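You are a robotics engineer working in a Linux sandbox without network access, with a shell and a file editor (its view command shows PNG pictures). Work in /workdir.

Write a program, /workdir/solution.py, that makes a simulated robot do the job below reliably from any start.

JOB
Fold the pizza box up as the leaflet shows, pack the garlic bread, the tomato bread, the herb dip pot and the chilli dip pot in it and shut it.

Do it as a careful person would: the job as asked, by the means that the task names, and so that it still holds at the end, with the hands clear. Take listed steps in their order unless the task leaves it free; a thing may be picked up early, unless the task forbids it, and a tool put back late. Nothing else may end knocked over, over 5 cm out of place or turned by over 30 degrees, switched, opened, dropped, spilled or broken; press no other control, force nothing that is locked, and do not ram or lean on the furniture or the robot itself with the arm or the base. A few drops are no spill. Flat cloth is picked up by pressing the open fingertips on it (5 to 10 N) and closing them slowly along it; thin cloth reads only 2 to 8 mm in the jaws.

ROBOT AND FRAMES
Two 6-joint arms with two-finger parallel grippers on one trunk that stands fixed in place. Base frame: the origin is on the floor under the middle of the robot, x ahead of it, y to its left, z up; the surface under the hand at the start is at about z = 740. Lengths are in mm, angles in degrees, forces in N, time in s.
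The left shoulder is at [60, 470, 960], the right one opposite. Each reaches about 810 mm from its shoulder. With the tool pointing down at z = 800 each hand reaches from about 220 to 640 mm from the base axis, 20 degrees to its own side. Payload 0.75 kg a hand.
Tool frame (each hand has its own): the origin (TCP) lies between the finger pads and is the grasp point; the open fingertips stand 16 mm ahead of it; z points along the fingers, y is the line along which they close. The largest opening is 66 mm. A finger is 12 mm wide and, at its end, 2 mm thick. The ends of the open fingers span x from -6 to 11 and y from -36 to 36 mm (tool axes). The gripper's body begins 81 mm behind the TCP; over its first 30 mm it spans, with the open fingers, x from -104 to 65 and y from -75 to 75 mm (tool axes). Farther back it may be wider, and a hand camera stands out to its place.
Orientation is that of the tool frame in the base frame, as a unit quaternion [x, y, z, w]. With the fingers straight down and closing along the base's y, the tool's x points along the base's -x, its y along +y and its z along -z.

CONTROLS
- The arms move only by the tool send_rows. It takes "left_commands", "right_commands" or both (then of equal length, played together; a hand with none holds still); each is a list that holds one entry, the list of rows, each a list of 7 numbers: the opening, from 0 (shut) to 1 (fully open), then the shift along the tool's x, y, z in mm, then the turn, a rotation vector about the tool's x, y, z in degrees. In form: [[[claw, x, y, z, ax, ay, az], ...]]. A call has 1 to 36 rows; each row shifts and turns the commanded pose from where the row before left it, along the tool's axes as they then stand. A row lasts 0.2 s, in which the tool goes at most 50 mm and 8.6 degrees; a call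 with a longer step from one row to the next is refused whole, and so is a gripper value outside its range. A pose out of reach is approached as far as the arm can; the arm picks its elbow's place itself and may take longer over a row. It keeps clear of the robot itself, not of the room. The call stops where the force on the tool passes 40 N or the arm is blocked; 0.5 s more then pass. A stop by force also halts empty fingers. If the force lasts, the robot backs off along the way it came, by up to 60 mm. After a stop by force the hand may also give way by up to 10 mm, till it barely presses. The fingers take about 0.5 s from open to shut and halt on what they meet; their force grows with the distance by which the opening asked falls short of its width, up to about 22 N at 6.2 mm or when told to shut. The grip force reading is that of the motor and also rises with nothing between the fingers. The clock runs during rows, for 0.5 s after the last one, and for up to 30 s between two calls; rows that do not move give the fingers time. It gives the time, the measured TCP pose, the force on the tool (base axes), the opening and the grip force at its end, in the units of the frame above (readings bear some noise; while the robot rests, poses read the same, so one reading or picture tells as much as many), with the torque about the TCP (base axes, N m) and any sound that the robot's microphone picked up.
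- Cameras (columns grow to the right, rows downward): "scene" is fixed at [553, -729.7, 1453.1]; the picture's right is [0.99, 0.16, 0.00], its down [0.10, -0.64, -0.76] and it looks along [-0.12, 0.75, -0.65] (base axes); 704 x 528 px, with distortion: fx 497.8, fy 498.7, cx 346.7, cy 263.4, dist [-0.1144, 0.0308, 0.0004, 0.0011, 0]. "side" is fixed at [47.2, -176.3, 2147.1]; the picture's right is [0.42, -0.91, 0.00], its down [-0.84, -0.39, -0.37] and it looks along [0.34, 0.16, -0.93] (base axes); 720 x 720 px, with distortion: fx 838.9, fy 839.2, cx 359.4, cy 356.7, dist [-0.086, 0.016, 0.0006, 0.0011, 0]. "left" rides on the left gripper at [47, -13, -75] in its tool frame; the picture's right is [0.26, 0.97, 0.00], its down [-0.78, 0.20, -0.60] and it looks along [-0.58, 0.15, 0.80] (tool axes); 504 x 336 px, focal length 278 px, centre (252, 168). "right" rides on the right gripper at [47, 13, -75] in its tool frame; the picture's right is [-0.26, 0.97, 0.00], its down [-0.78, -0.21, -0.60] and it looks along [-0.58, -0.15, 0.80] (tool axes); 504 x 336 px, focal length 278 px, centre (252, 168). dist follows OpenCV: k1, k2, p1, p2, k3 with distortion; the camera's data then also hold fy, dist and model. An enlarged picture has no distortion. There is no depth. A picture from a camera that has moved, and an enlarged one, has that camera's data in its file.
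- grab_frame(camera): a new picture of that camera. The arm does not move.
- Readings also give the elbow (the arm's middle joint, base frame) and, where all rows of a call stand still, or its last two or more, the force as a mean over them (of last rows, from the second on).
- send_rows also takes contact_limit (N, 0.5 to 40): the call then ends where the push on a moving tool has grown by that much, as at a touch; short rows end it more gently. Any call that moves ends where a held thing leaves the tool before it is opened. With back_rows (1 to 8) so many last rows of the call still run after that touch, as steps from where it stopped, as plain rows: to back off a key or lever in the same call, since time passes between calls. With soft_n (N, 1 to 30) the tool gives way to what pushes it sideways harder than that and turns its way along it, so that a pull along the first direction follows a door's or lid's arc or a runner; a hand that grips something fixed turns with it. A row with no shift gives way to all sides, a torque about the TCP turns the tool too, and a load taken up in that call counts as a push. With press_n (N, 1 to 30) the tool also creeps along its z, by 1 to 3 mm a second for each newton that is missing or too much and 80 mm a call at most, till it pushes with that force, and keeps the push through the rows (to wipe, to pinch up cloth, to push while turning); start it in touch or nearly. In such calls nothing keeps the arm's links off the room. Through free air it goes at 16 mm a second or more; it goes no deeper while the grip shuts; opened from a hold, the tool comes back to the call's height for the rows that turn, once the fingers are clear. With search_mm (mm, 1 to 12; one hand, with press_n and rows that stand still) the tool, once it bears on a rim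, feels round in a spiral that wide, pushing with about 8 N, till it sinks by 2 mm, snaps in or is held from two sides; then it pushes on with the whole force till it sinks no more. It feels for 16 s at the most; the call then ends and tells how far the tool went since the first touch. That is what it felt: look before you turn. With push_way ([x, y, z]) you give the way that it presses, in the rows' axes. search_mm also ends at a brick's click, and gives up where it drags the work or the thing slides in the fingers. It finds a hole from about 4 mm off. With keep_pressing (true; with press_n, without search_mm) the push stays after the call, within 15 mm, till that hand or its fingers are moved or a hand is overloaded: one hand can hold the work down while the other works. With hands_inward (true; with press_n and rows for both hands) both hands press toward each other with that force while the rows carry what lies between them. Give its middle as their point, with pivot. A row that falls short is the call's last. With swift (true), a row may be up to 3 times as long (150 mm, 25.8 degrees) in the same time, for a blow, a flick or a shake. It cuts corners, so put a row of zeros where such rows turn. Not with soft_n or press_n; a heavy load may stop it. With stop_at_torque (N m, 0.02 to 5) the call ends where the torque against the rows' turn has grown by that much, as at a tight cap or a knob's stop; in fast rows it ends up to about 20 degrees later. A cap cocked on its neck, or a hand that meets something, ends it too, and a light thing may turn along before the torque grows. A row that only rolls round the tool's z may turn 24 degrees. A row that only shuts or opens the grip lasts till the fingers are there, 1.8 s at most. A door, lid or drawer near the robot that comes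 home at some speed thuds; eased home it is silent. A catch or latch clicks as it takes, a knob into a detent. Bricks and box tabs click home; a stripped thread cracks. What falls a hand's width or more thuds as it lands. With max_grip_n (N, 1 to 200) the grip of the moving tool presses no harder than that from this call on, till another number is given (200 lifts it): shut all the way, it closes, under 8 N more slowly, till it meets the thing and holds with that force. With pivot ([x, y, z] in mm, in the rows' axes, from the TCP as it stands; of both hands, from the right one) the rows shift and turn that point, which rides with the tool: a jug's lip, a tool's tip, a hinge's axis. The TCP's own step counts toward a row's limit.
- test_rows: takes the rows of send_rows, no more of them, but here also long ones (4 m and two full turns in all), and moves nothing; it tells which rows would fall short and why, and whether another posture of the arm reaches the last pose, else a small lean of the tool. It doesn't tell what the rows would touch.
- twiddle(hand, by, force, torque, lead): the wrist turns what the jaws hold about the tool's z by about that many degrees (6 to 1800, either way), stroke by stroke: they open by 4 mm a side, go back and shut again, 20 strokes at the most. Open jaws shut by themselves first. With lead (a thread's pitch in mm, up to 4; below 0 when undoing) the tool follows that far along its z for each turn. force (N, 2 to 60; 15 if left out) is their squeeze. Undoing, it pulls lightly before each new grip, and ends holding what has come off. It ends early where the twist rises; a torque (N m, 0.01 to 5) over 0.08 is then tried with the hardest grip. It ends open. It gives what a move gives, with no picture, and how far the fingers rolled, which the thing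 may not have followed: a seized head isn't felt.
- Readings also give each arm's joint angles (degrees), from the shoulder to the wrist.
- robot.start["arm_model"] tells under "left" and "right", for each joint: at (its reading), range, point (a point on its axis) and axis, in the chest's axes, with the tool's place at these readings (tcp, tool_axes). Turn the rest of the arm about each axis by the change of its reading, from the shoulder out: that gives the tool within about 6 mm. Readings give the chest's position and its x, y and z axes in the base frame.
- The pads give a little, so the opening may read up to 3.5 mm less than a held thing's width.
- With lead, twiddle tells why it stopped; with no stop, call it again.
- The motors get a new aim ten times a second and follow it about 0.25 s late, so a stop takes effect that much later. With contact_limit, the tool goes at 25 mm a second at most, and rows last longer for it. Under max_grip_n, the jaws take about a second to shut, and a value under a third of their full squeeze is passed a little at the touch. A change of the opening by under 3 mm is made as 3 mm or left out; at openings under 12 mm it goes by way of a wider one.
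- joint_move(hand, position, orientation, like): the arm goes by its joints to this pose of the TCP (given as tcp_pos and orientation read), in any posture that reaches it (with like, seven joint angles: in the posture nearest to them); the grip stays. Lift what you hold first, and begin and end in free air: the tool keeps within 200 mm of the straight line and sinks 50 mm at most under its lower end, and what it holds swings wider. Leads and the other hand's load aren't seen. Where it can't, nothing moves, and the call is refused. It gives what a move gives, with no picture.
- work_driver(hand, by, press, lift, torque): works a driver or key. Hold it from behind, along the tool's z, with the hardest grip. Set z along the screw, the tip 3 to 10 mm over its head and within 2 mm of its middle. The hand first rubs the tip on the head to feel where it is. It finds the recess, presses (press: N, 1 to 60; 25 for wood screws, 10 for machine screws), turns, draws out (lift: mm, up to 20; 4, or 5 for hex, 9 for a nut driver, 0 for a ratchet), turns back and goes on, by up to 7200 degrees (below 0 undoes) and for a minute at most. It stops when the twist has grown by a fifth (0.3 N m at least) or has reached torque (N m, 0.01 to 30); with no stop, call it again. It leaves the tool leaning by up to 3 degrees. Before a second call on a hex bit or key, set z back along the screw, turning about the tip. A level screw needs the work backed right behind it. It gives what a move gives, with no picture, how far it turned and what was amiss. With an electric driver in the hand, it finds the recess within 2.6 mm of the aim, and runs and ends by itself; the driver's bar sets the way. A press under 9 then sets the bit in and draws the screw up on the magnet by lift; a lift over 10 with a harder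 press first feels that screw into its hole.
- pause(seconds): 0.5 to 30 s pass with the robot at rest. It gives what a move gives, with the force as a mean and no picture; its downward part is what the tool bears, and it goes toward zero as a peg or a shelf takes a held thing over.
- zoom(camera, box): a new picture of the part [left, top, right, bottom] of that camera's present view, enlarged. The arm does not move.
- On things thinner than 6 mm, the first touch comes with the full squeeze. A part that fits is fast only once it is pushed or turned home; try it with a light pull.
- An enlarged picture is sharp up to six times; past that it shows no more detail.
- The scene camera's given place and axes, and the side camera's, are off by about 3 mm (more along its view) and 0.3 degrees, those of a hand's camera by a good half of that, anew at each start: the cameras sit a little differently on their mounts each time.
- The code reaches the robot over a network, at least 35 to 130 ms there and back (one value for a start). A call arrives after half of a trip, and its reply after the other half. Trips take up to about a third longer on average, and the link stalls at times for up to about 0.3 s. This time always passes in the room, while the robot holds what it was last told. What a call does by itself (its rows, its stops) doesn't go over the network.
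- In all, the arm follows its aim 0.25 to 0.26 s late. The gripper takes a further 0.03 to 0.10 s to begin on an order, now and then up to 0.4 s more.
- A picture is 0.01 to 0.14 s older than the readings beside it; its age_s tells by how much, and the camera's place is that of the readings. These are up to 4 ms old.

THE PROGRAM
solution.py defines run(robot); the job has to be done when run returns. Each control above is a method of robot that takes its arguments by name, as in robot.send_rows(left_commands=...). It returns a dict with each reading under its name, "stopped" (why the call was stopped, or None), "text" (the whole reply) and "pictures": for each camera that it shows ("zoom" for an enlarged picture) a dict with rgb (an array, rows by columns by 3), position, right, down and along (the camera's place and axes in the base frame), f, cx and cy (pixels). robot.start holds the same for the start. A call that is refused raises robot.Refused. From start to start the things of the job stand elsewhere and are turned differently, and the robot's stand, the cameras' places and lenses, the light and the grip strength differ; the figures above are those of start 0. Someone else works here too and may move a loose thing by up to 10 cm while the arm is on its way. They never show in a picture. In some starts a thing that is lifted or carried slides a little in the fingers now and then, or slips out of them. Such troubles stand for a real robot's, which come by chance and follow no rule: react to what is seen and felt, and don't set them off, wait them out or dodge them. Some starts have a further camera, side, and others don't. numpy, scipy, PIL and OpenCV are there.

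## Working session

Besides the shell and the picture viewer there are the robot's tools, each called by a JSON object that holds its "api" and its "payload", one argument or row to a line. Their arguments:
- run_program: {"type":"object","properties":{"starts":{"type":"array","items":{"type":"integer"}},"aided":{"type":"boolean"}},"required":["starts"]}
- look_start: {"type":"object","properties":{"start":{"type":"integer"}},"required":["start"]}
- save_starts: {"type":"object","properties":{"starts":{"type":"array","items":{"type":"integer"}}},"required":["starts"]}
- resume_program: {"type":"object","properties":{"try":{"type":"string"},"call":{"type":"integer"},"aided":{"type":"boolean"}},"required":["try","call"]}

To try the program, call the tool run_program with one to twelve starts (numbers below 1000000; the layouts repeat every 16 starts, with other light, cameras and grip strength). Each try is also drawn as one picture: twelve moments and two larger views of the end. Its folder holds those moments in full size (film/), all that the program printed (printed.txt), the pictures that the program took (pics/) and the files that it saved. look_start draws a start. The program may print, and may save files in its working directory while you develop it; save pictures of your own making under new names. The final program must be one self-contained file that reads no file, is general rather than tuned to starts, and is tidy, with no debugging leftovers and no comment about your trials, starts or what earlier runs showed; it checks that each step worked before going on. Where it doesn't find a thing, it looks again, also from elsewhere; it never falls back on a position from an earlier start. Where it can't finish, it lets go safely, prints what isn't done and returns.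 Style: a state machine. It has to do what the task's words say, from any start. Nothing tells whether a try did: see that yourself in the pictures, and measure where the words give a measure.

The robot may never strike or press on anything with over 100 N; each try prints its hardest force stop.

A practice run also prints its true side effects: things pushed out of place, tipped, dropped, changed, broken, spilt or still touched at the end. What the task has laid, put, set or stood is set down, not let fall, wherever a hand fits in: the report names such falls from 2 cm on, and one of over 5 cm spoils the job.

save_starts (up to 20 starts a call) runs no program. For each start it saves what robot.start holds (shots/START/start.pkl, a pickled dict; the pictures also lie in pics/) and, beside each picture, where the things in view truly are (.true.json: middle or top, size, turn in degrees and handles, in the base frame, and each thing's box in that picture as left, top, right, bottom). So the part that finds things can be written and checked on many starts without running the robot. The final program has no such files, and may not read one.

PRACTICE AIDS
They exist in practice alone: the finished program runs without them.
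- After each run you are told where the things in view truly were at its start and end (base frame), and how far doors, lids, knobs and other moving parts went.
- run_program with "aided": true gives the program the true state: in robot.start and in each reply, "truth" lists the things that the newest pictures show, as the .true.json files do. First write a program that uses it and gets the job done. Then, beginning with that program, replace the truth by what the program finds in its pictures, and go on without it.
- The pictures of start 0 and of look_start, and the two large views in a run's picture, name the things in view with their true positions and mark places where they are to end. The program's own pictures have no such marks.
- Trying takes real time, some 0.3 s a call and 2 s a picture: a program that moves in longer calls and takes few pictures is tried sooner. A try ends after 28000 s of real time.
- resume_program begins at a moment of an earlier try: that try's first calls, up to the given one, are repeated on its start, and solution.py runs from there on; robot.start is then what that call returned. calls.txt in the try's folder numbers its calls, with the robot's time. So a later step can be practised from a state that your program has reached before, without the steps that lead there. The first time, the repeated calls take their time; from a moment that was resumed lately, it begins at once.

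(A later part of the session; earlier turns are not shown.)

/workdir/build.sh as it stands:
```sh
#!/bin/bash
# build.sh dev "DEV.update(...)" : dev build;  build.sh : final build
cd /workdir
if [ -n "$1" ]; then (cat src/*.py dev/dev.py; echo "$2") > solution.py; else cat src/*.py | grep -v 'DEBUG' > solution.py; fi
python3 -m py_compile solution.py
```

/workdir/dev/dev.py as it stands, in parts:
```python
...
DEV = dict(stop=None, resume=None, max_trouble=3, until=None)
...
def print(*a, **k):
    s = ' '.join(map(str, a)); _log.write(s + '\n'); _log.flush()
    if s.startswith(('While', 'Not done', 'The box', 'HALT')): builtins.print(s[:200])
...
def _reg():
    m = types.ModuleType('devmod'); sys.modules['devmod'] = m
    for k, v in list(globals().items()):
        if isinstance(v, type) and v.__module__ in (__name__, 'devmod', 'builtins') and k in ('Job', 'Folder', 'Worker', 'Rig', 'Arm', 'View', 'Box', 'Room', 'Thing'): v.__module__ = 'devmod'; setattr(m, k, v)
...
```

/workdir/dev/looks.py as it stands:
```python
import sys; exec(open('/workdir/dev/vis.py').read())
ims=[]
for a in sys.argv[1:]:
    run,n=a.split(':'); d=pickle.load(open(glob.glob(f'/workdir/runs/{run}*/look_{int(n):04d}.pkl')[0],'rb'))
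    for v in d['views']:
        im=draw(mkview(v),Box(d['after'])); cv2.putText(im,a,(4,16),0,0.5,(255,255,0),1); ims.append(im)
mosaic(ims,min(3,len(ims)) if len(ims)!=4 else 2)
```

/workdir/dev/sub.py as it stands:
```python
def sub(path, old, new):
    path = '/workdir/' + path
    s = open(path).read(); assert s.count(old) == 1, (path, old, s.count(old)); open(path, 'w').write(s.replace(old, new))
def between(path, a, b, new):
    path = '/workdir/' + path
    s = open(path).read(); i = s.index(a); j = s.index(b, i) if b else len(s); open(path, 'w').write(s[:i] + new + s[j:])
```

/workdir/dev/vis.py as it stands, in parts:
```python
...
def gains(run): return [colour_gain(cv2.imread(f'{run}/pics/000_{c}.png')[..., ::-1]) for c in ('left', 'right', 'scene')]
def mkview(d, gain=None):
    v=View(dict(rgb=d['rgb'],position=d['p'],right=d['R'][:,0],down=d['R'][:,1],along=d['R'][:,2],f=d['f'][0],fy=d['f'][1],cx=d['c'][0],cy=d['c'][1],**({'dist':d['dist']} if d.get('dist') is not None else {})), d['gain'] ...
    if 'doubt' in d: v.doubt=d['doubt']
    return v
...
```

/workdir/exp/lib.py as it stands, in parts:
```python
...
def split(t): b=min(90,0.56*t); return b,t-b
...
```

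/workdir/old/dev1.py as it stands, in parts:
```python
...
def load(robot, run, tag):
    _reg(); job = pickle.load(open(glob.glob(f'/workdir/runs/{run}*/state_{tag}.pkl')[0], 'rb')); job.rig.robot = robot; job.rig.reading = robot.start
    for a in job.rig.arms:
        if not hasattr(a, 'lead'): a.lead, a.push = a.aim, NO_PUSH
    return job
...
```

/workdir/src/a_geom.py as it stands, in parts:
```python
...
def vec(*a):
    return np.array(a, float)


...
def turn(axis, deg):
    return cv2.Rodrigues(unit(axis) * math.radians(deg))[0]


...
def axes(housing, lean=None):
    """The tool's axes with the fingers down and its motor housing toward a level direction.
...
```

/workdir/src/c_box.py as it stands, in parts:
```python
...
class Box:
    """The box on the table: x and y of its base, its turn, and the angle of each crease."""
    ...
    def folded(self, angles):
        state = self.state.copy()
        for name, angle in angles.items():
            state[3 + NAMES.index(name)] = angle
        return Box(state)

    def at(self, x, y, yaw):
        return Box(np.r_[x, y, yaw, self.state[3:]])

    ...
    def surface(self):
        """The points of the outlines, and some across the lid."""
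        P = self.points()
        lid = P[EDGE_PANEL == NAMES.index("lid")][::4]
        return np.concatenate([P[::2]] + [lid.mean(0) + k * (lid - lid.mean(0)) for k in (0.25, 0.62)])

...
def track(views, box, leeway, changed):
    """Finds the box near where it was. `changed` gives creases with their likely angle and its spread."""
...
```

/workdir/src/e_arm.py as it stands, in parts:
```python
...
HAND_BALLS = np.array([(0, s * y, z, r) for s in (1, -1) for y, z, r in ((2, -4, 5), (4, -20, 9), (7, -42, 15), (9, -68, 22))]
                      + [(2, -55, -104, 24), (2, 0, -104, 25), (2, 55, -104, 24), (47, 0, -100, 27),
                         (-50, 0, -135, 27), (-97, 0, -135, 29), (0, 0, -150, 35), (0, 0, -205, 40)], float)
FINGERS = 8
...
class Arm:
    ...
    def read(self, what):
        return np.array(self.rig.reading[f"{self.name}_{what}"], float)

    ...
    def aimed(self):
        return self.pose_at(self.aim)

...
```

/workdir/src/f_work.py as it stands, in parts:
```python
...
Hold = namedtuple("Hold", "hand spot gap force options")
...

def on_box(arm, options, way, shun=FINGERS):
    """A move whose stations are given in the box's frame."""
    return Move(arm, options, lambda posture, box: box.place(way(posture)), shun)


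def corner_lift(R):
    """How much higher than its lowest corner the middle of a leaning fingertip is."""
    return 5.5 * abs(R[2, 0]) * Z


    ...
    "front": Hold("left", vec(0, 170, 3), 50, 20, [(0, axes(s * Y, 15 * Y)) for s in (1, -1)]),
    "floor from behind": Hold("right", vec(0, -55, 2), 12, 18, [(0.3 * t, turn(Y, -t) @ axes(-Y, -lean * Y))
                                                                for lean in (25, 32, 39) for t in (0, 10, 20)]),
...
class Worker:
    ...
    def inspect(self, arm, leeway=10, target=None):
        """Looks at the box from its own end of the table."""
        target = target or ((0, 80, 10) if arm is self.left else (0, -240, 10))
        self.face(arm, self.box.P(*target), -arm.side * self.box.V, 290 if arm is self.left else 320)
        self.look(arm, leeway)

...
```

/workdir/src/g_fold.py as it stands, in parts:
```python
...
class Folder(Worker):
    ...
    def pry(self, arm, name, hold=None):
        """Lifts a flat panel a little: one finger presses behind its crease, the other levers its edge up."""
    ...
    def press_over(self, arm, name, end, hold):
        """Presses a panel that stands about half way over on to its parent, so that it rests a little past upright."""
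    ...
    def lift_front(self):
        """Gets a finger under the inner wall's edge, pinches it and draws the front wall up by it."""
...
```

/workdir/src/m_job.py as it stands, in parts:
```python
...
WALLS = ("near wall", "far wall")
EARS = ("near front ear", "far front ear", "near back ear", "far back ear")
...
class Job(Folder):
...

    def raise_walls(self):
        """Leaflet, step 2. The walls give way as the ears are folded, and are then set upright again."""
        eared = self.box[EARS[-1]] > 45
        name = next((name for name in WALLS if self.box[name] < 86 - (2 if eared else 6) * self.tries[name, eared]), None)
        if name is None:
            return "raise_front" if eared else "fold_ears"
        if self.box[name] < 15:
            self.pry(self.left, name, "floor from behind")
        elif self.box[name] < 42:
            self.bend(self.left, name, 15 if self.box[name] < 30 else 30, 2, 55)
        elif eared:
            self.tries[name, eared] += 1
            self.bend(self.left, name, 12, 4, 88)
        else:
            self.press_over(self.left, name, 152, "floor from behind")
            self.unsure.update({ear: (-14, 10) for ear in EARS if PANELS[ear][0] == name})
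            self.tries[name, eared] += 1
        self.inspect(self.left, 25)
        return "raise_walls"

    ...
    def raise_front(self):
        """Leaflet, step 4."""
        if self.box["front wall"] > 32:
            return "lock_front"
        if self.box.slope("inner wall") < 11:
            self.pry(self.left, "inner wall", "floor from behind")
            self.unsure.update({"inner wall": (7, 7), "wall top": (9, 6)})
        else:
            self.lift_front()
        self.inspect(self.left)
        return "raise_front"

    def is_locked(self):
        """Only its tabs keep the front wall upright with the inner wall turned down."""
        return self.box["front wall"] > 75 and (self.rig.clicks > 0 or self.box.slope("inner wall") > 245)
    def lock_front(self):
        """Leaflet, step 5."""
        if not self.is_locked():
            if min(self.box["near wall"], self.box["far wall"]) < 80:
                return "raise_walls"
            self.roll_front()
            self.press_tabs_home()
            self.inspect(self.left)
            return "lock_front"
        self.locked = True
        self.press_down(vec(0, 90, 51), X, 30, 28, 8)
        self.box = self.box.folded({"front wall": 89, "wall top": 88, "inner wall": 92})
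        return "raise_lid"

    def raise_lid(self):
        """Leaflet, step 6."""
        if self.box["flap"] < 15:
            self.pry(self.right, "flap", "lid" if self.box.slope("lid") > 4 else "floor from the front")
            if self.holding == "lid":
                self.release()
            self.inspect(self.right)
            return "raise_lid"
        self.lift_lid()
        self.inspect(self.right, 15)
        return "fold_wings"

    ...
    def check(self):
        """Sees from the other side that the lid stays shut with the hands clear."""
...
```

View /tmp/a.png

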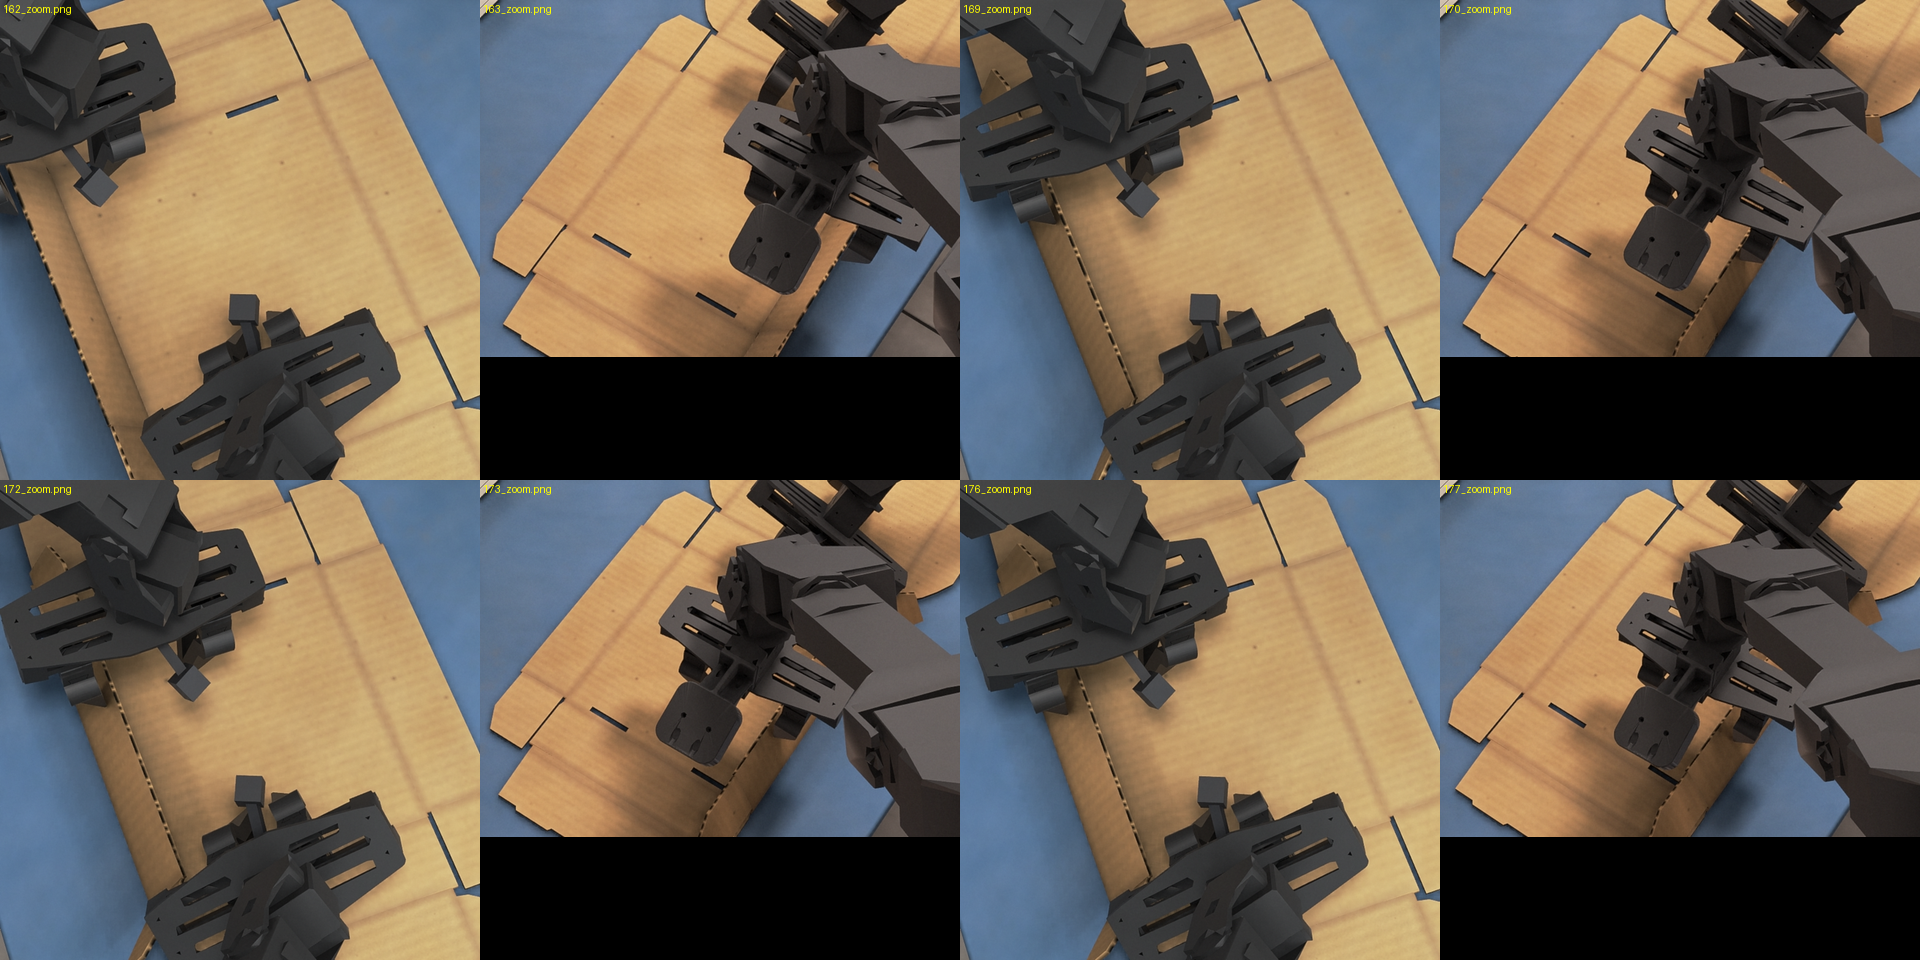

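```bash
cd /workdir; cat > /tmp/x.py <<'E'
def exp(self):
    arm=self.right
    for name in ('near wall','far wall'):
      for du in (0,):
        for lean in (25,32,39):
            s=f'{name} du {du} lean {lean}:'
            for t in (0,10,20):
                R=turn(Y, -t) @ axes(-Y, -lean * Y); p=vec(du,-55,2)+corner_lift(R)
                hand = HAND_BALLS[:, :3].copy(); hand[:FINGERS, 1] += np.sign(hand[:FINGERS, 1]) * 6
                B=p+hand@R.T
                r=[]
                for a in (90,105,120,135,152):
                    b=self.box.at(0,0,0).folded({name:a}); S=b.surface()-b.origin; S=S[S[:,2]>8]
                    r.append((cdist(B,S).min(1)-HAND_BALLS[:,3]).min())
                s+=f'  t{t} {np.round(r)}'
            print(s)
DEV.update(exp=exp)
E
EXTRA=/tmp/x.py python3 dev/dry.py 131_start211 123; cat > dev/holdstats.py <<'E'
import sys, os, glob, time
os.makedirs('/tmp/dry', exist_ok=True); os.chdir('/tmp/dry')
__name__ = 'devmod'
for f in sorted(glob.glob('/workdir/src/*.py')) + ['/workdir/dev/dev.py']: exec(compile(open(f).read(), f, 'exec'))
import re
_reg()
for f in sorted(g for p in sys.argv[1:] for g in glob.glob(f'/workdir/runs/{p}/log.txt')):
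    blks=open(f).read().split('== ')[1:]; out=[]
    for a,b in zip(blks,blks[1:]):
        if a.startswith('raise_walls') and 'miss' in a:
            n=re.search(r'@(\d+)',b)[1]; job=pickle.load(open(os.path.dirname(f)+f'/state_{n}.pkl','rb'))[0]
            p,R=job.right.aimed(); z=job.box.B.T@R[:,2]
            out.append(f"{re.findall(r'[nf]W [0-9]+',a)[-1]} t{np.degrees(np.arctan2(z[0],-z[2])):.0f} lean{np.degrees(np.arcsin(z[1])):.0f} at {job.box.state[:2].round()}")
    builtins.print(f.split('/')[-2][-3:], ' | '.join(out))
E
python3 dev/holdstats.py '131_*' '129_*' '128_start1[89][^7]' | tail -34
```

```text
resume 131_start211 123
near wall du 0 lean 25:  t0 [38. 33. 34. 30. 26.]  t10 [21. 18. 22. 20. 19.]  t20 [ 3.  4. 13. 10. 12.]
near wall du 0 lean 32:  t0 [36. 30. 31. 28. 25.]  t10 [18. 15. 18. 18. 18.]  t20 [ 1.  1.  8.  8. 11.]
near wall du 0 lean 39:  t0 [30. 24. 24. 27. 24.]  t10 [13.  9. 12. 18. 18.]  t20 [-4. -6.  1.  8. 10.]
far wall du 0 lean 25:  t0 [38. 33. 34. 30. 26.]  t10 [42. 42. 42. 37. 33.]  t20 [23. 23. 23. 23. 23.]
far wall du 0 lean 32:  t0 [35. 30. 31. 28. 25.]  t10 [40. 40. 40. 36. 31.]  t20 [21. 21. 21. 21. 21.]
far wall du 0 lean 39:  t0 [31. 25. 25. 27. 24.]  t10 [36. 36. 36. 36. 30.]  t20 [19. 19. 19. 19. 19.]
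HALT
187 nW 89 t10 lean39 at [465. 141.] | fW 88 t10 lean39 at [405. 140.]
197 nW 44 t10 lean39 at [426. 133.] | nW 37 t10 lean39 at [426. 133.] | nW 29 t10 lean39 at [421. 138.] | nW 34 t10 lean39 at [411. 146.] | nW 37 t10 lean39 at [417. 129.] | nW 38 t10 lean39 at [412. 136.] | nW 31 t10 lean39 at [409. 144.]
197 nW 89 t10 lean39 at [435. 133.] | fW 87 t10 lean39 at [410. 134.]
200 nW 89 t10 lean39 at [443. 126.] | fW 86 t0 lean39 at [409. 122.]
201 nW 88 t-0 lean39 at [396. 149.] | fW 86 t0 lean39 at [376. 149.]
202 nW 88 t10 lean39 at [402. 157.] | fW 87 t10 lean39 at [378. 156.]
203 nW 88 t10 lean39 at [471. 137.] | fW 87 t0 lean39 at [412. 114.]
204 
205 nW 89 t-0 lean39 at [419. 122.] | fW 87 t0 lean39 at [400. 124.]
206 nW 89 t-0 lean39 at [427. 141.] | fW 87 t0 lean39 at [396. 140.]
207 nW 89 t10 lean39 at [407. 129.] | fW 86 t10 lean39 at [382. 131.]
208 nW 88 t-0 lean39 at [423. 112.] | fW 87 t0 lean39 at [367. 115.]
209 nW 88 t0 lean39 at [412. 127.] | fW 86 t0 lean39 at [391. 126.]
210 nW 88 t-0 lean39 at [414. 140.] | fW 87 t0 lean39 at [390. 141.]
211 nW 77 t17 lean40 at [451. 144.] | nW 79 t14 lean41 at [458. 138.] | fW 87 t0 lean39 at [373. 140.]
212 nW 88 t-0 lean39 at [398.  69.] | fW 86 t0 lean32 at [372.  78.]
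213 nW 90 t10 lean39 at [447. 115.] | fW 86 t10 lean39 at [423. 114.]
214 nW 89 t0 lean39 at [443. 112.] | fW 87 t0 lean39 at [417. 108.]
215 nW 89 t0 lean39 at [432. 127.] | fW 86 t0 lean39 at [386. 126.]
216 nW 91 t10 lean39 at [430. 130.] | fW 87 t10 lean39 at [416. 123.]
217 nW 89 t10 lean39 at [420. 145.] | fW 87 t0 lean39 at [377. 141.]
218 nW 89 t10 lean39 at [415. 153.] | fW 88 t10 lean39 at [396. 154.]
219 nW 90 t10 lean39 at [466. 143.] | fW 87 t10 lean39 at [404. 144.]
220 nW 88 t10 lean39 at [458. 138.] | fW 87 t11 lean39 at [414. 124.]
221 nW 91 t-0 lean39 at [416. 111.] | fW 87 t0 lean39 at [394. 111.]
222 nW 89 t-0 lean39 at [431. 139.] | fW 87 t0 lean39 at [387. 137.]
```

```bash
cd /workdir; cat > /tmp/e.py <<'E'
exec(open('dev/sub.py').read())
between('src/f_work.py', '    "floor from behind": Hold(', '    "floor from the front"', '''    "floor from behind": Hold("right", vec(0, -55, 2), 12, 18, from_behind((0, 10, 20))),
    "floor between the walls": Hold("right", vec(0, -55, 2), 12, 18, from_behind((0, 10))),
''')
sub('src/f_work.py', '''def on_box(arm''', '''def from_behind(tilts):
    """Postures that lean over the lid, and toward the near wall by one of the tilts."""
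    return [(0.3 * tilt, turn(Y, -tilt) @ axes(-Y, -lean * Y)) for lean in (25, 32, 39) for tilt in tilts]


def on_box(arm''')
between('src/m_job.py', '    def raise_walls(self):', '        if name is None:', '''    def has_ears_in(self):
        return self.box[EARS[-1]] > 45

    def low_wall(self):
        """A side wall that is not upright enough. The more often it has been worked, the less is asked of it."""
        eared = self.has_ears_in()
        return next((name for name in WALLS if self.box[name] < 86 - 2.5 * self.tries[name, eared]), None)

    def raise_walls(self):
        """Leaflet, step 2. The walls give way as the ears are folded, and are then set upright again."""
        name, eared = self.low_wall(), self.has_ears_in()
''')
sub('src/m_job.py', 'self.pry(self.left, name, "floor from behind")', 'self.pry(self.left, name, "floor between the walls")')
sub('src/m_job.py', 'self.press_over(self.left, name, 152, "floor from behind")', 'self.press_over(self.left, name, 152, "floor between the walls")')
sub('src/m_job.py', '''if min(self.box["near wall"], self.box["far wall"]) < 80:''', '''if min(self.box[name] for name in WALLS) < 80 and self.low_wall():''')
E
python3 /tmp/e.py; cat dev/dryall.sh; time dev/dryall.sh 131_start2{11,12,13,14,15,16,17,18,19,20,21,22}:60 129_start{203,208,209,210}:60 2>&1 | cut -c1-200
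```

```text
#!/bin/bash
# dryall.sh run:call ... : dry runs, condensed
cd /workdir
one() { r=${1%%:*}; n=${1##*:}; python3 dev/dry.py "${r}" $n > /tmp/dry_$r.txt 2>&1; }
export -f one
printf '%s\n' "$@" | xargs -P2 -I{} bash -c 'one {}'
for a in "$@"; do r=${a%%:*}; echo "$r: slides $(grep -c '^slide' /tmp/dry_$r.txt) $(grep '^==' /tmp/dry_$r.txt | tail -1 | cut -c1-40) | $(grep 'posture\|prop\|lacks' /tmp/dry_$r.txt | awk '$1!="posture" || $3<6' | tr -s ' \n' ' ' | cut -c1-150) | $(grep -A1 'While\|Not done\|The box\|Error' /tmp/dry_$r.txt | tr '\n' ' ' | cut -c1-200)"; done
131_start211: slides 8 == check @629 t=1065 cpu=28 [375. 215.   |  posture right 5 2 posture right 4 13  | The box is folded, packed and shut. 
131_start212: slides 5 == check @614 t=1059 cpu=20 [375. 200.   |  posture left 3 22  | The box is folded, packed and shut. 
131_start213: slides 8 == check @625 t=1073 cpu=21 [419. 185.   |  | The box is folded, packed and shut. 
131_start214: slides 8 == check @643 t=1112 cpu=25 [419. 200.   |  | The box is folded, packed and shut. 
131_start215: slides 6 == check @609 t=1036 cpu=16 [420. 125.   |  posture right 3 0  | The box is folded, packed and shut. 
131_start216: slides 9 == check @639 t=1095 cpu=29 [419. 200.   |  posture left 3 7  | The box is folded, packed and shut. 
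131_start217: slides 7 == check @626 t=1057 cpu=26 [420. 155.   |  posture right 1 2 posture right 4 13  | The box is folded, packed and shut. 
131_start218: slides 6 == check @608 t=1034 cpu=20 [420. 125.   |  posture right 3 0  | The box is folded, packed and shut. 
131_start219: slides 8 == check @633 t=1096 cpu=20 [419. 200.   |  posture right 4 0 posture right 5 21  | The box is folded, packed and shut. 
131_start220: slides 7 == check @631 t=1097 cpu=26 [419. 200.   |  posture right 4 0 posture right 4 0  | The box is folded, packed and shut. 
131_start221: slides 6 == check @608 t=1001 cpu=14 [420. 155.   |  posture left 4 0 posture right 3 0  | The box is folded, packed and shut. 
131_start222: slides 8 == check @637 t=1075 cpu=22 [375. 200.   |  | The box is folded, packed and shut. 
129_start203: slides 7 == check @627 t=1076 cpu=24 [419. 185.   |  posture right 3 0 posture right 5 21  | The box is folded, packed and shut. 
129_start208: slides 8 == check @631 t=1071 cpu=22 [375. 200.   |  | The box is folded, packed and shut. 
129_start209: slides 5 == check @595 t=998 cpu=21 [420. 125.    |  | The box is folded, packed and shut. 
129_start210: slides 7 == check @619 t=1059 cpu=26 [420. 170.   |  | The box is folded, packed and shut. 
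real	3m14.064s
user	6m2.844s
sys	0m1.710s
```

```bash
cd /workdir; for s in 214 215 218 221 222; do grep -B5 -A5 "^While locking" runs/131_start$s/log.txt | cut -c1-130; echo; done; grep -B6 -A6 "^While" runs/131_start21[236]/log.txt -h | cut -c1-150
```

```text
   pinch the inner wall 2.0
  look 391 l 0.91/95 [427.   52.7   0.7] err  FW 48 WT 12 IW 0
== raise_front @391 t=922 real=727
== lock_front @391 t=922 real=727
  look 393 l 0.35/15 [427.1  45.7  -0.8] err  
While locking the inner wall: the box does not look as expected
   at look < hover < prepare < roll_front < lock_front
  look 407 * 0.96/587 [424.2  53.7   0.3] err  
== lock_front @407 t=957 real=748
  look 411 l 0.96/27 [424.3  54.4   0.5] err  
   posture right 12 0

   pinch the inner wall 1.8
  look 327 l 0.98/111 [388.6 126.4   2. ] err  FW 54 WT 9 IW 0
== raise_front @327 t=778 real=617
== lock_front @327 t=778 real=617
  look 329 l 0.30/16 [388.7 123.9   1.5] err  
While locking the inner wall: the box does not look as expected
   at look < hover < prepare < roll_front < lock_front
  look 343 * 0.95/580 [389.5 127.6   1.4] err  
== lock_front @343 t=814 real=638
  look 347 l 0.96/24 [389.3 128.6   1.7] err  
   posture right 1 0

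   pinch the inner wall 2.0
  look 339 l 0.89/110 [388.4 125.2  -0.3] err  FW 53 WT 3 IW 3
== raise_front @339 t=743 real=616
== lock_front @339 t=743 real=616
  look 341 l 0.32/12 [388.3 119.3  -1.1] err  
While locking the inner wall: the box does not look as expected
   at look < hover < prepare < roll_front < lock_front
  look 355 * 0.96/574 [386.3 124.3  -0.3] err  
== lock_front @355 t=778 real=637
  look 359 l 0.92/22 [386.2 125.9  -0.1] err  
   posture right 3 0

   pinch the inner wall 2.0
  look 429 l 0.66/108 [402.5 107.3  -0.5] err  FW 57 WT 6 IW 0
== raise_front @429 t=925 real=728
== lock_front @429 t=925 real=728
  look 431 l 0.33/22 [403.5 109.2  -0.9] err  
While locking the inner wall: the box does not look as expected
   at look < hover < prepare < roll_front < lock_front
  look 445 * 0.97/646 [401.3 106.9  -0.6] err  
== lock_front @445 t=960 real=751
  look 449 l 0.24/15 [401.8 107.1  -0.5] err  
   posture right 3 0

   pinch the inner wall 2.1
  look 349 l 0.96/113 [385.2 137.2   1.5] err  FW 54 WT 9 IW 0
== raise_front @349 t=791 real=635
== lock_front @349 t=791 real=635
  look 351 l 0.29/17 [385.2 134.1   1. ] err  
While locking the inner wall: the box does not look as expected
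   at look < hover < prepare < roll_front < lock_front
  look 365 * 0.98/745 [384.7 137.5   1.5] err  
== lock_front @365 t=827 real=658
  look 369 l 1.00/29 [384.5 139.4   1.7] err  
   posture right 2 0

   w 59.0 48.0 48.0
  look 344 l 0.98/143 [387.9  89.6  -0.2] err  WT 7 IW 6
== raise_front @344 t=756 real=637
  look 346 l 1.00/35 [389.1  90.5  -0. ] err  
   pinch the inner wall 2.2
  STOP 354 send_rows stopped in row 1 (right hand): the force on the tool passed its limit at 40 N 
While raising the front wall: stopped in row 1 (right hand): the force on the tool passed its limit at 40 N (the readings are from after the stop); th
   at call < _logged < play < move < leave < lift_front < raise_front
  look 370 * 0.95/542 [384.8  89.9  -0. ] err  FW 49 WT 21 IW 2
== raise_front @370 t=812 real=678
== lock_front @370 t=812 real=678
  look 374 l 0.97/28 [385.9  90.4   0.4] err  
   posture right 8 0
--
== pack @696 t=1534 real=1200
== swing_lid @696 t=1534 real=1200
slide [420.   77.   -0.4] to [419. 185.   0.]
  look 699 l 0.98/54 [417.6  75.2  -0.6] err  
   pinch the front wall 8.4
  look 707 l 0.55/69 [419.2 187.4   0.2] err  
While bringing the lid over: the box does not look as expected
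   at look < inspect < slide_box < arrange < prepare < bring_lid_over < swing_lid
  look 717 * 0.97/717 [420.8 188.4   0.1] err  
== swing_lid @717 t=1581 real=1226
  look 719 l 1.00/58 [418.5 187.2  -0.1] err  
   pinch the front wall 8.4
== shut @732 t=1611 real=1252
--
   pinch the inner wall 2.3
  look 353 l 0.96/109 [412.9  53.4   0.2] err  FW 50 WT 13 IW 8
== raise_front @353 t=809 real=661
== lock_front @353 t=809 real=661
  look 355 l 0.96/27 [412.7  54.5   0.2] err  
  STOP 360 send_rows stopped in row 2 (right hand): the force on the tool passed its limit at 40 N 
While locking the inner wall: stopped in row 2 (right hand): the force on the tool passed its limit at 40 N (the readings are from after the stop); th
   at call < _logged < play < move < go < squeeze_front < roll_front < lock_front
  look 376 * 0.97/422 [410.2  59.9  -0.3] err  FW 51 WT 43 IW 47
== lock_front @376 t=859 real=700
  look 380 l 0.89/49 [410.4  60.4  -0.2] err  
   posture right 11 0
  >> 393 heard: click, click
```

```bash
cd /workdir; sed -n '/^def track/,$p' src/c_box.py | head -90; cat > /tmp/rt.py <<'E'
exec(open('/workdir/dev/vis.py').read())
import re,os,sys
K=['front wall','wall top','inner wall']
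def load(d,n):
    L=pickle.load(open(f'{d}/look_{int(n):04d}.pkl','rb')); return L,[mkview(v, gains(d)[0]) for v in L['views']]
def show(s): return f"{s.share:.2f}/{s.count} {s.box.state[:3]} {[round(s.box[k]) for k in K]}"
for f in sorted(glob.glob('/workdir/runs/131_*/log.txt')+glob.glob('/workdir/runs/129_*/log.txt')):
    T=open(f).read(); d=os.path.dirname(f)
    m=re.search(r'look (\d+) l[^\n]*FW[^\n]*\n== raise_front[^\n]*\n== lock_front[^\n]*\n  look (\d+) l[^\n]*\n(While[^\n]*\n[^\n]*\n  look (\d+) \*)?',T)
    if not m: continue
    A,va=load(d,m[1]); B,vb=load(d,m[2])
    old=Box(A['after']); s=d[-3:]+f" old {[round(old[k]) for k in K]}"
    u=dict(A['unsure']); u.update({'wall top':(14,3),'inner wall':(6,3)})
    a=track(va,Box(A['before']),A['leeway'],u); s+=' | tight '+show(a)
    b=track(vb,a.box,4,{}); s+=f' > {b.share:.2f}'
    b=track(vb,old,10,{'front wall':(old['front wall'],6),'wall top':(14,4),'inner wall':(6,4)}); s+=' | hover '+show(b)
    if m[4]: C=Box(pickle.load(open(f'{d}/look_{int(m[4]):04d}.pkl','rb'))['after']); s+=f" | ref {C.state[:3]} {[round(C[k]) for k in K]}"
    print(s)
E
python3 /tmp/rt.py
```

```text
def track(views, box, leeway, changed):
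    """Finds the box near where it was. `changed` gives creases with their likely angle and its spread."""
    spread = np.r_[leeway, leeway, leeway / 3, np.where(box.state[3:] == 0, 0.01, 3.0)]
    for name, (_, doubt) in changed.items():
        spread[3 + NAMES.index(name)] = doubt
    guess = box = box.folded({name: angle for name, (angle, _) in changed.items()})
    if leeway > 3:
        box = slide_to_fit(views, box, leeway)
    for _ in range(min(len(changed), 2)):
        box = box.at(*fit_edges(views, box, np.r_[guess.state[:3], box.state[3:]], spread).box.state[:3])
        for name, (angle, doubt) in changed.items():
            box = swing_to_fit(views, box, name, angle, doubt)
    if changed:
        box = slide_to_fit(views, box, 3)
    seen = fit_edges(views, box, np.r_[guess.state[:3], box.state[3:]], spread)
    return seen._replace(box=Box(np.where(spread < 0.1, guess.state, seen.box.state)))


def search_near(views, box):
    """Tries the box as it is folded at all places and turns not too far from where it was."""
    tried = [box.state[:3] + (x, y, yaw) for x in range(-120, 121, 20) for y in range(-120, 121, 20)
             for yaw in range(-30, 31, 10)]
    return box.at(*max(tried, key=lambda x: cover_score(views, box.at(*x))))


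def search_blank(views):
    """Tries the flat blank's shape all over the table."""
    corner, shape, mm = vec(-100, -750), (280, 400), 4.0
    evidence = sum(view.from_above(view.card - view.table, corner, shape, mm, TABLE) for view in views)
    best = (-np.inf, None)
    for yaw in range(-180, 180, 3):
        inner = np.zeros((201, 201), np.uint8)
        for polygon in Box.flat(0, 0, yaw).polygons():
            cv2.fillPoly(inner, [np.round(polygon[:, 1::-1] / mm + 100).astype(np.int32)], 1)
        rim = cv2.dilate(inner, np.ones((13, 13))) - inner
        border = inner - cv2.erode(inner, np.ones((13, 13)))
        kernel = inner / inner.sum() + border / border.sum() - 1.5 * rim / rim.sum()
        score = cv2.filter2D(evidence, -1, kernel.astype(np.float32), borderType=cv2.BORDER_CONSTANT)
        at = np.unravel_index(np.argmax(score), shape)
        if score[at] > best[0]:
            best = (score[at], Box.flat(*(corner + mm * np.array(at)), yaw))
    return best[1]


197 old [56, 6, 0] | tight 0.88/114 [414.   67.    0.3] [51, 6, 0] > 0.29 | hover 0.96/24 [412.5  66.9   0.5] [51, 12, 6] | ref [415.5  66.8   0.1] [51, 16, 0]
200 old [50, 13, 6] | tight 0.94/100 [412.1  53.5   1.2] [53, 9, 0] > 0.77 | hover 1.00/27 [410.7  54.9   1.6] [51, 12, 6]
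201 old [50, 13, 10] | tight 0.95/106 [391.2 106.3  -0.2] [51, 15, 7] > 1.00 | hover 1.00/27 [390.9 107.   -0.1] [51, 15, 6]
202 old [54, 6, 0] | tight 0.95/108 [374.8 123.7   0.3] [55, 6, 0] > 0.38 | hover 0.95/19 [374.2 124.    0.6] [51, 13, 7] | ref [375.9 122.9   0.2] [51, 17, 0]
203 old [56, 6, 0] | tight 0.57/100 [415.2  50.4   1.3] [61, 3, 0] > 0.39 | hover 0.88/23 [414.7  50.3   1. ] [50, 14, 8] | ref [414.   50.5   1.4] [53, 14, 0]
205 old [54, 9, 0] | tight 0.96/108 [402.6 108.6   0.4] [54, 9, 0] > 0.28 | hover 1.00/23 [402.4 110.3   0.6] [51, 13, 7] | ref [402.7 109.    0.2] [50, 17, 0]
206 old [54, 9, 0] | tight 0.97/101 [392.1  77.6  -1. ] [54, 12, 0] > 1.00 | hover 1.00/20 [391.2  78.6  -0.7] [51, 13, 7]
207 old [52, 12, 6] | tight 0.95/106 [392.2  90.5  -0.6] [52, 12, 6] > 0.95 | hover 0.96/24 [391.4  91.2  -0.2] [51, 15, 6]
208 old [50, 13, 10] | tight 0.96/120 [393.1  93.2  -0.1] [50, 16, 7] > 0.96 | hover 0.96/24 [393.   94.1   0.2] [51, 15, 6]
209 old [55, 6, 1] | tight 0.92/109 [405.5  93.   -0.2] [55, 6, 0] > 0.70 | hover 1.00/20 [404.7  93.2   0.1] [51, 12, 6] | ref [406.7  92.8  -0.6] [50, 13, 7]
210 old [51, 10, 7] | tight 0.95/113 [391.8 105.5  -1.3] [56, 6, 0] > 0.38 | hover 0.93/26 [392.6 106.   -0.9] [51, 12, 6]
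213 old [50, 16, 3] | tight 0.94/128 [415.   50.1   1.5] [50, 16, 3] > 0.97 | hover 1.00/28 [414.5  49.2   1.9] [50, 13, 4]
214 old [48, 12, 0] | tight 0.92/95 [427.   52.7   0.7] [48, 12, 3] > 1.00 | hover 1.00/22 [426.4  52.8   1.3] [51, 13, 7] | ref [424.2  53.7   0.3] [50, 18, 0]
215 old [54, 9, 0] | tight 0.98/111 [388.6 126.4   2. ] [54, 12, 0] > 0.96 | hover 1.00/18 [388.1 127.2   2.5] [51, 12, 6] | ref [389.5 127.6   1.4] [50, 16, 0]
216 old [50, 13, 8] | tight 0.94/109 [412.9  53.5   0.2] [50, 13, 7] > 0.90 | hover 0.93/27 [412.6  54.7   0.2] [50, 13, 8]
217 old [50, 13, 11] | tight 0.89/110 [376.7 131.    0.3] [49, 15, 6] > 0.93 | hover 0.93/27 [378.  132.3   0.4] [51, 15, 6]
218 old [53, 3, 3] | tight 0.93/112 [388.4 125.3  -0.3] [51, 15, 6] > 1.00 | hover 1.00/21 [388.1 125.6   0.3] [52, 13, 7] | ref [386.3 124.3  -0.3] [51, 10, 10]
219 old [52, 8, 10] | tight 0.87/110 [413.7  63.4   0.9] [50, 3, 3] > 0.29 | hover 1.00/26 [412.8  63.5   1.2] [51, 12, 6]
220 old [50, 15, 8] | tight 0.94/110 [412.6  49.4   0.7] [50, 12, 3] > 0.56 | hover 0.94/33 [411.7  51.5   1.1] [52, 15, 6]
221 old [57, 6, 0] | tight 0.66/108 [402.5 107.3  -0.5] [57, 6, 0] > 0.33 | hover 0.86/24 [402.7 109.7  -0.1] [51, 15, 6] | ref [401.3 106.9  -0.6] [55, 9, 0]
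222 old [54, 9, 0] | tight 0.96/113 [385.2 137.2   1.5] [54, 12, 3] > 1.00 | hover 0.85/23 [385.  137.7   1.5] [49, 13, 10] | ref [384.7 137.5   1.5] [50, 17, 0]
```

```bash
cd /workdir; cat > /tmp/e.py <<'E'
exec(open('dev/sub.py').read())
sub('src/m_job.py', '''            self.unsure.update({"inner wall": (7, 7), "wall top": (9, 6)})
        else:
            self.lift_front()
        self.inspect(self.left)
''', '''            self.unsure.update({"inner wall": (7, 7), "wall top": (9, 6)})
            self.inspect(self.left)
        else:
            self.lift_front()
            self.inspect(self.left)
            # From the front its three creases are hard to tell apart, so the next look measures them again.
            self.unsure.update({"front wall": (self.box["front wall"], 6), "wall top": (14, 4), "inner wall": (6, 4)})
''')
E
python3 /tmp/e.py; python3 dev/looks.py 131_start213:707 131_start221:429 131_start221:449 129_start205:758; cat runs/131_*/log.txt | grep '^  look' | awk '{split($4,a,"/"); b=int(a[1]*10); h[b]++} END{for(k in h) print k/10, h[k]}' | sort -n | tr '\n' ';'
```

```text
0.2 2;0.3 4;0.5 3;0.6 3;0.7 11;0.8 38;0.9 820;1 177;
```

View /tmp/a.png

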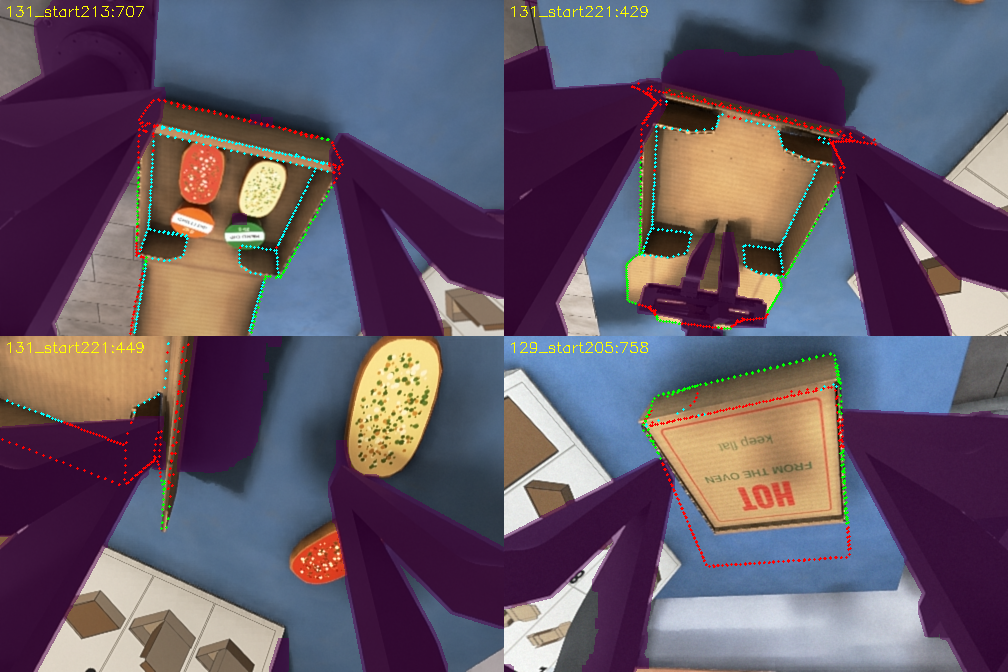

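```bash
cd /workdir; cat > /tmp/rt.py <<'E'
exec(open('/workdir/dev/vis.py').read())
import re,os,sys
for f in sorted(glob.glob('/workdir/runs/131_*/log.txt')+glob.glob('/workdir/runs/129_*/log.txt')):
    T=open(f).read(); d=os.path.dirname(f)
    m=re.search(r'== check[^\n]*\n  look (\d+) r',T)
    if not m: continue
    L=pickle.load(open(f'{d}/look_{int(m[1]):04d}.pkl','rb')); v=[mkview(x,gains(d)[1]) for x in L['views']]
    s=track(v,Box(L['before']),L['leeway'],L['unsure'])
    print(d[-3:], f"{s.share:.2f}/{s.count}", round(s.box['back wall']), round(s.box['lid']), {k:round(x[0]) for k,x in L['unsure'].items()})
E
python3 /tmp/rt.py; sed -n '/^def cover_score/,/^def fit_edges/p' src/c_box.py
```

```text
200 0.98/296 87 91 {'back wall': 92, 'lid': 87}
201 0.94/290 86 91 {'back wall': 89, 'lid': 87}
202 0.83/219 86 91 {'back wall': 87, 'lid': 90}
203 1.00/309 91 88 {'back wall': 89, 'lid': 87}
205 0.53/137 95 66 {'back wall': 89, 'lid': 87}
206 0.94/295 87 91 {'back wall': 88, 'lid': 91}
207 0.92/300 83 93 {'back wall': 86, 'lid': 92}
208 0.79/238 85 91 {'back wall': 86, 'lid': 92}
209 0.94/321 84 93 {'back wall': 87, 'lid': 90}
210 0.93/288 85 92 {'back wall': 85, 'lid': 92}
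212 0.91/273 87 90 {'back wall': 88, 'lid': 88}
213 0.93/288 88 90 {'back wall': 92, 'lid': 85}
214 0.91/188 106 74 {'back wall': 94, 'lid': 85}
215 0.96/320 89 89 {'back wall': 90, 'lid': 88}
216 0.99/314 88 91 {'back wall': 88, 'lid': 91}
217 0.90/329 84 92 {'back wall': 87, 'lid': 91}
218 0.87/266 86 91 {'back wall': 87, 'lid': 91}
219 0.97/307 87 91 {'back wall': 90, 'lid': 89}
220 0.99/316 87 91 {'back wall': 85, 'lid': 92}
221 0.89/293 84 92 {'back wall': 86, 'lid': 92}
222 0.94/288 83 93 {'back wall': 88, 'lid': 91}
def cover_score(views, box):
    """How much card, and how little table, the box would cover."""
    polygons = box.polygons()
    return sum(4 * view.evidence[view.mask(polygons, 0.5) > 0].sum() for view in views)


def edge_score(views, box, name):
    """How well the pictures show the edges that tell a panel's angle. The lid's print would pass for inner ones."""
    score, off_crease = 0, np.abs((EDGE_PLACE - OUTLINES[NAMES.index(name)][0]) @ PANELS[name][1]) > 1
    for view in views:
        edges = box.edges(view)
        counted = off_crease[edges.index] & (edges.outer | (name != "lid"))
        fall = np.abs(falls(view.light, view.hidden, edges.q, edges.n, 1.5)[1]).max(1)
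        width = np.minimum(view.f[0] / view.depth(edges.P), 1.5) * (sample(view.hidden, edges.q, 0, 1) == 0)
        score += 25 * ((np.clip((fall - 0.04) / 0.1, 0, 1) - 0.4) * width)[counted].sum()
    return score


def climb(score, x, steps, first, last):
    """Pattern search for the highest score, with steps that shrink from `first` to `last` times."""
    best, size = score(x), first
    while size >= last:
        tried = [x + sign * size * step for step in steps for sign in (1, -1)]
        scores = [score(y) for y in tried]
        if max(scores) > best + 1e-6:
            best, x = max(scores), tried[np.argmax(scores)]
        else:
            size /= 2
    return x


def slide_to_fit(views, box, leeway):
    """Shifts and turns the box, by about `leeway` mm, to where it covers the most card."""
    def score(x):
        away = (x - box.state[:3]) * [1, 1, 3] / leeway
        return cover_score(views, box.at(*x)) - 40 * away @ away

    turns = [np.r_[box.U[:2] * v * 0.006, 0.35] for v in (0, -120, -250)]
    return box.at(*climb(score, box.state[:3], [X, Y, *turns], max(leeway / 2, 3), 1.5))


def swing_to_fit(views, box, name, expected, spread):
    """Sets one crease to the angle that suits the pictures best."""
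    tried = np.arange(LEAST_ANGLE[NAMES.index(name)], expected + 2.5 * spread + 1, 3.0)
    boxes = [box.folded({name: angle}) for angle in tried]
    scores = [cover_score(views, b) + edge_score(views, b, name) for b in boxes]
    return boxes[np.argmax(scores - 25 * np.minimum(((tried - expected) / spread)**2, 6))]


def fit_edges(views, box, prior, spread):
```

```bash
cd /workdir; dev/dryall.sh 131_start211:60 | cut -c1-200; ./build.sh dev "DEV.update(max_trouble=99)"
```

```text
131_start211: slides 8 == check @629 t=1065 cpu=29 [375. 215.   |  posture right 5 2 posture right 4 13  | The box is folded, packed and shut. 
```

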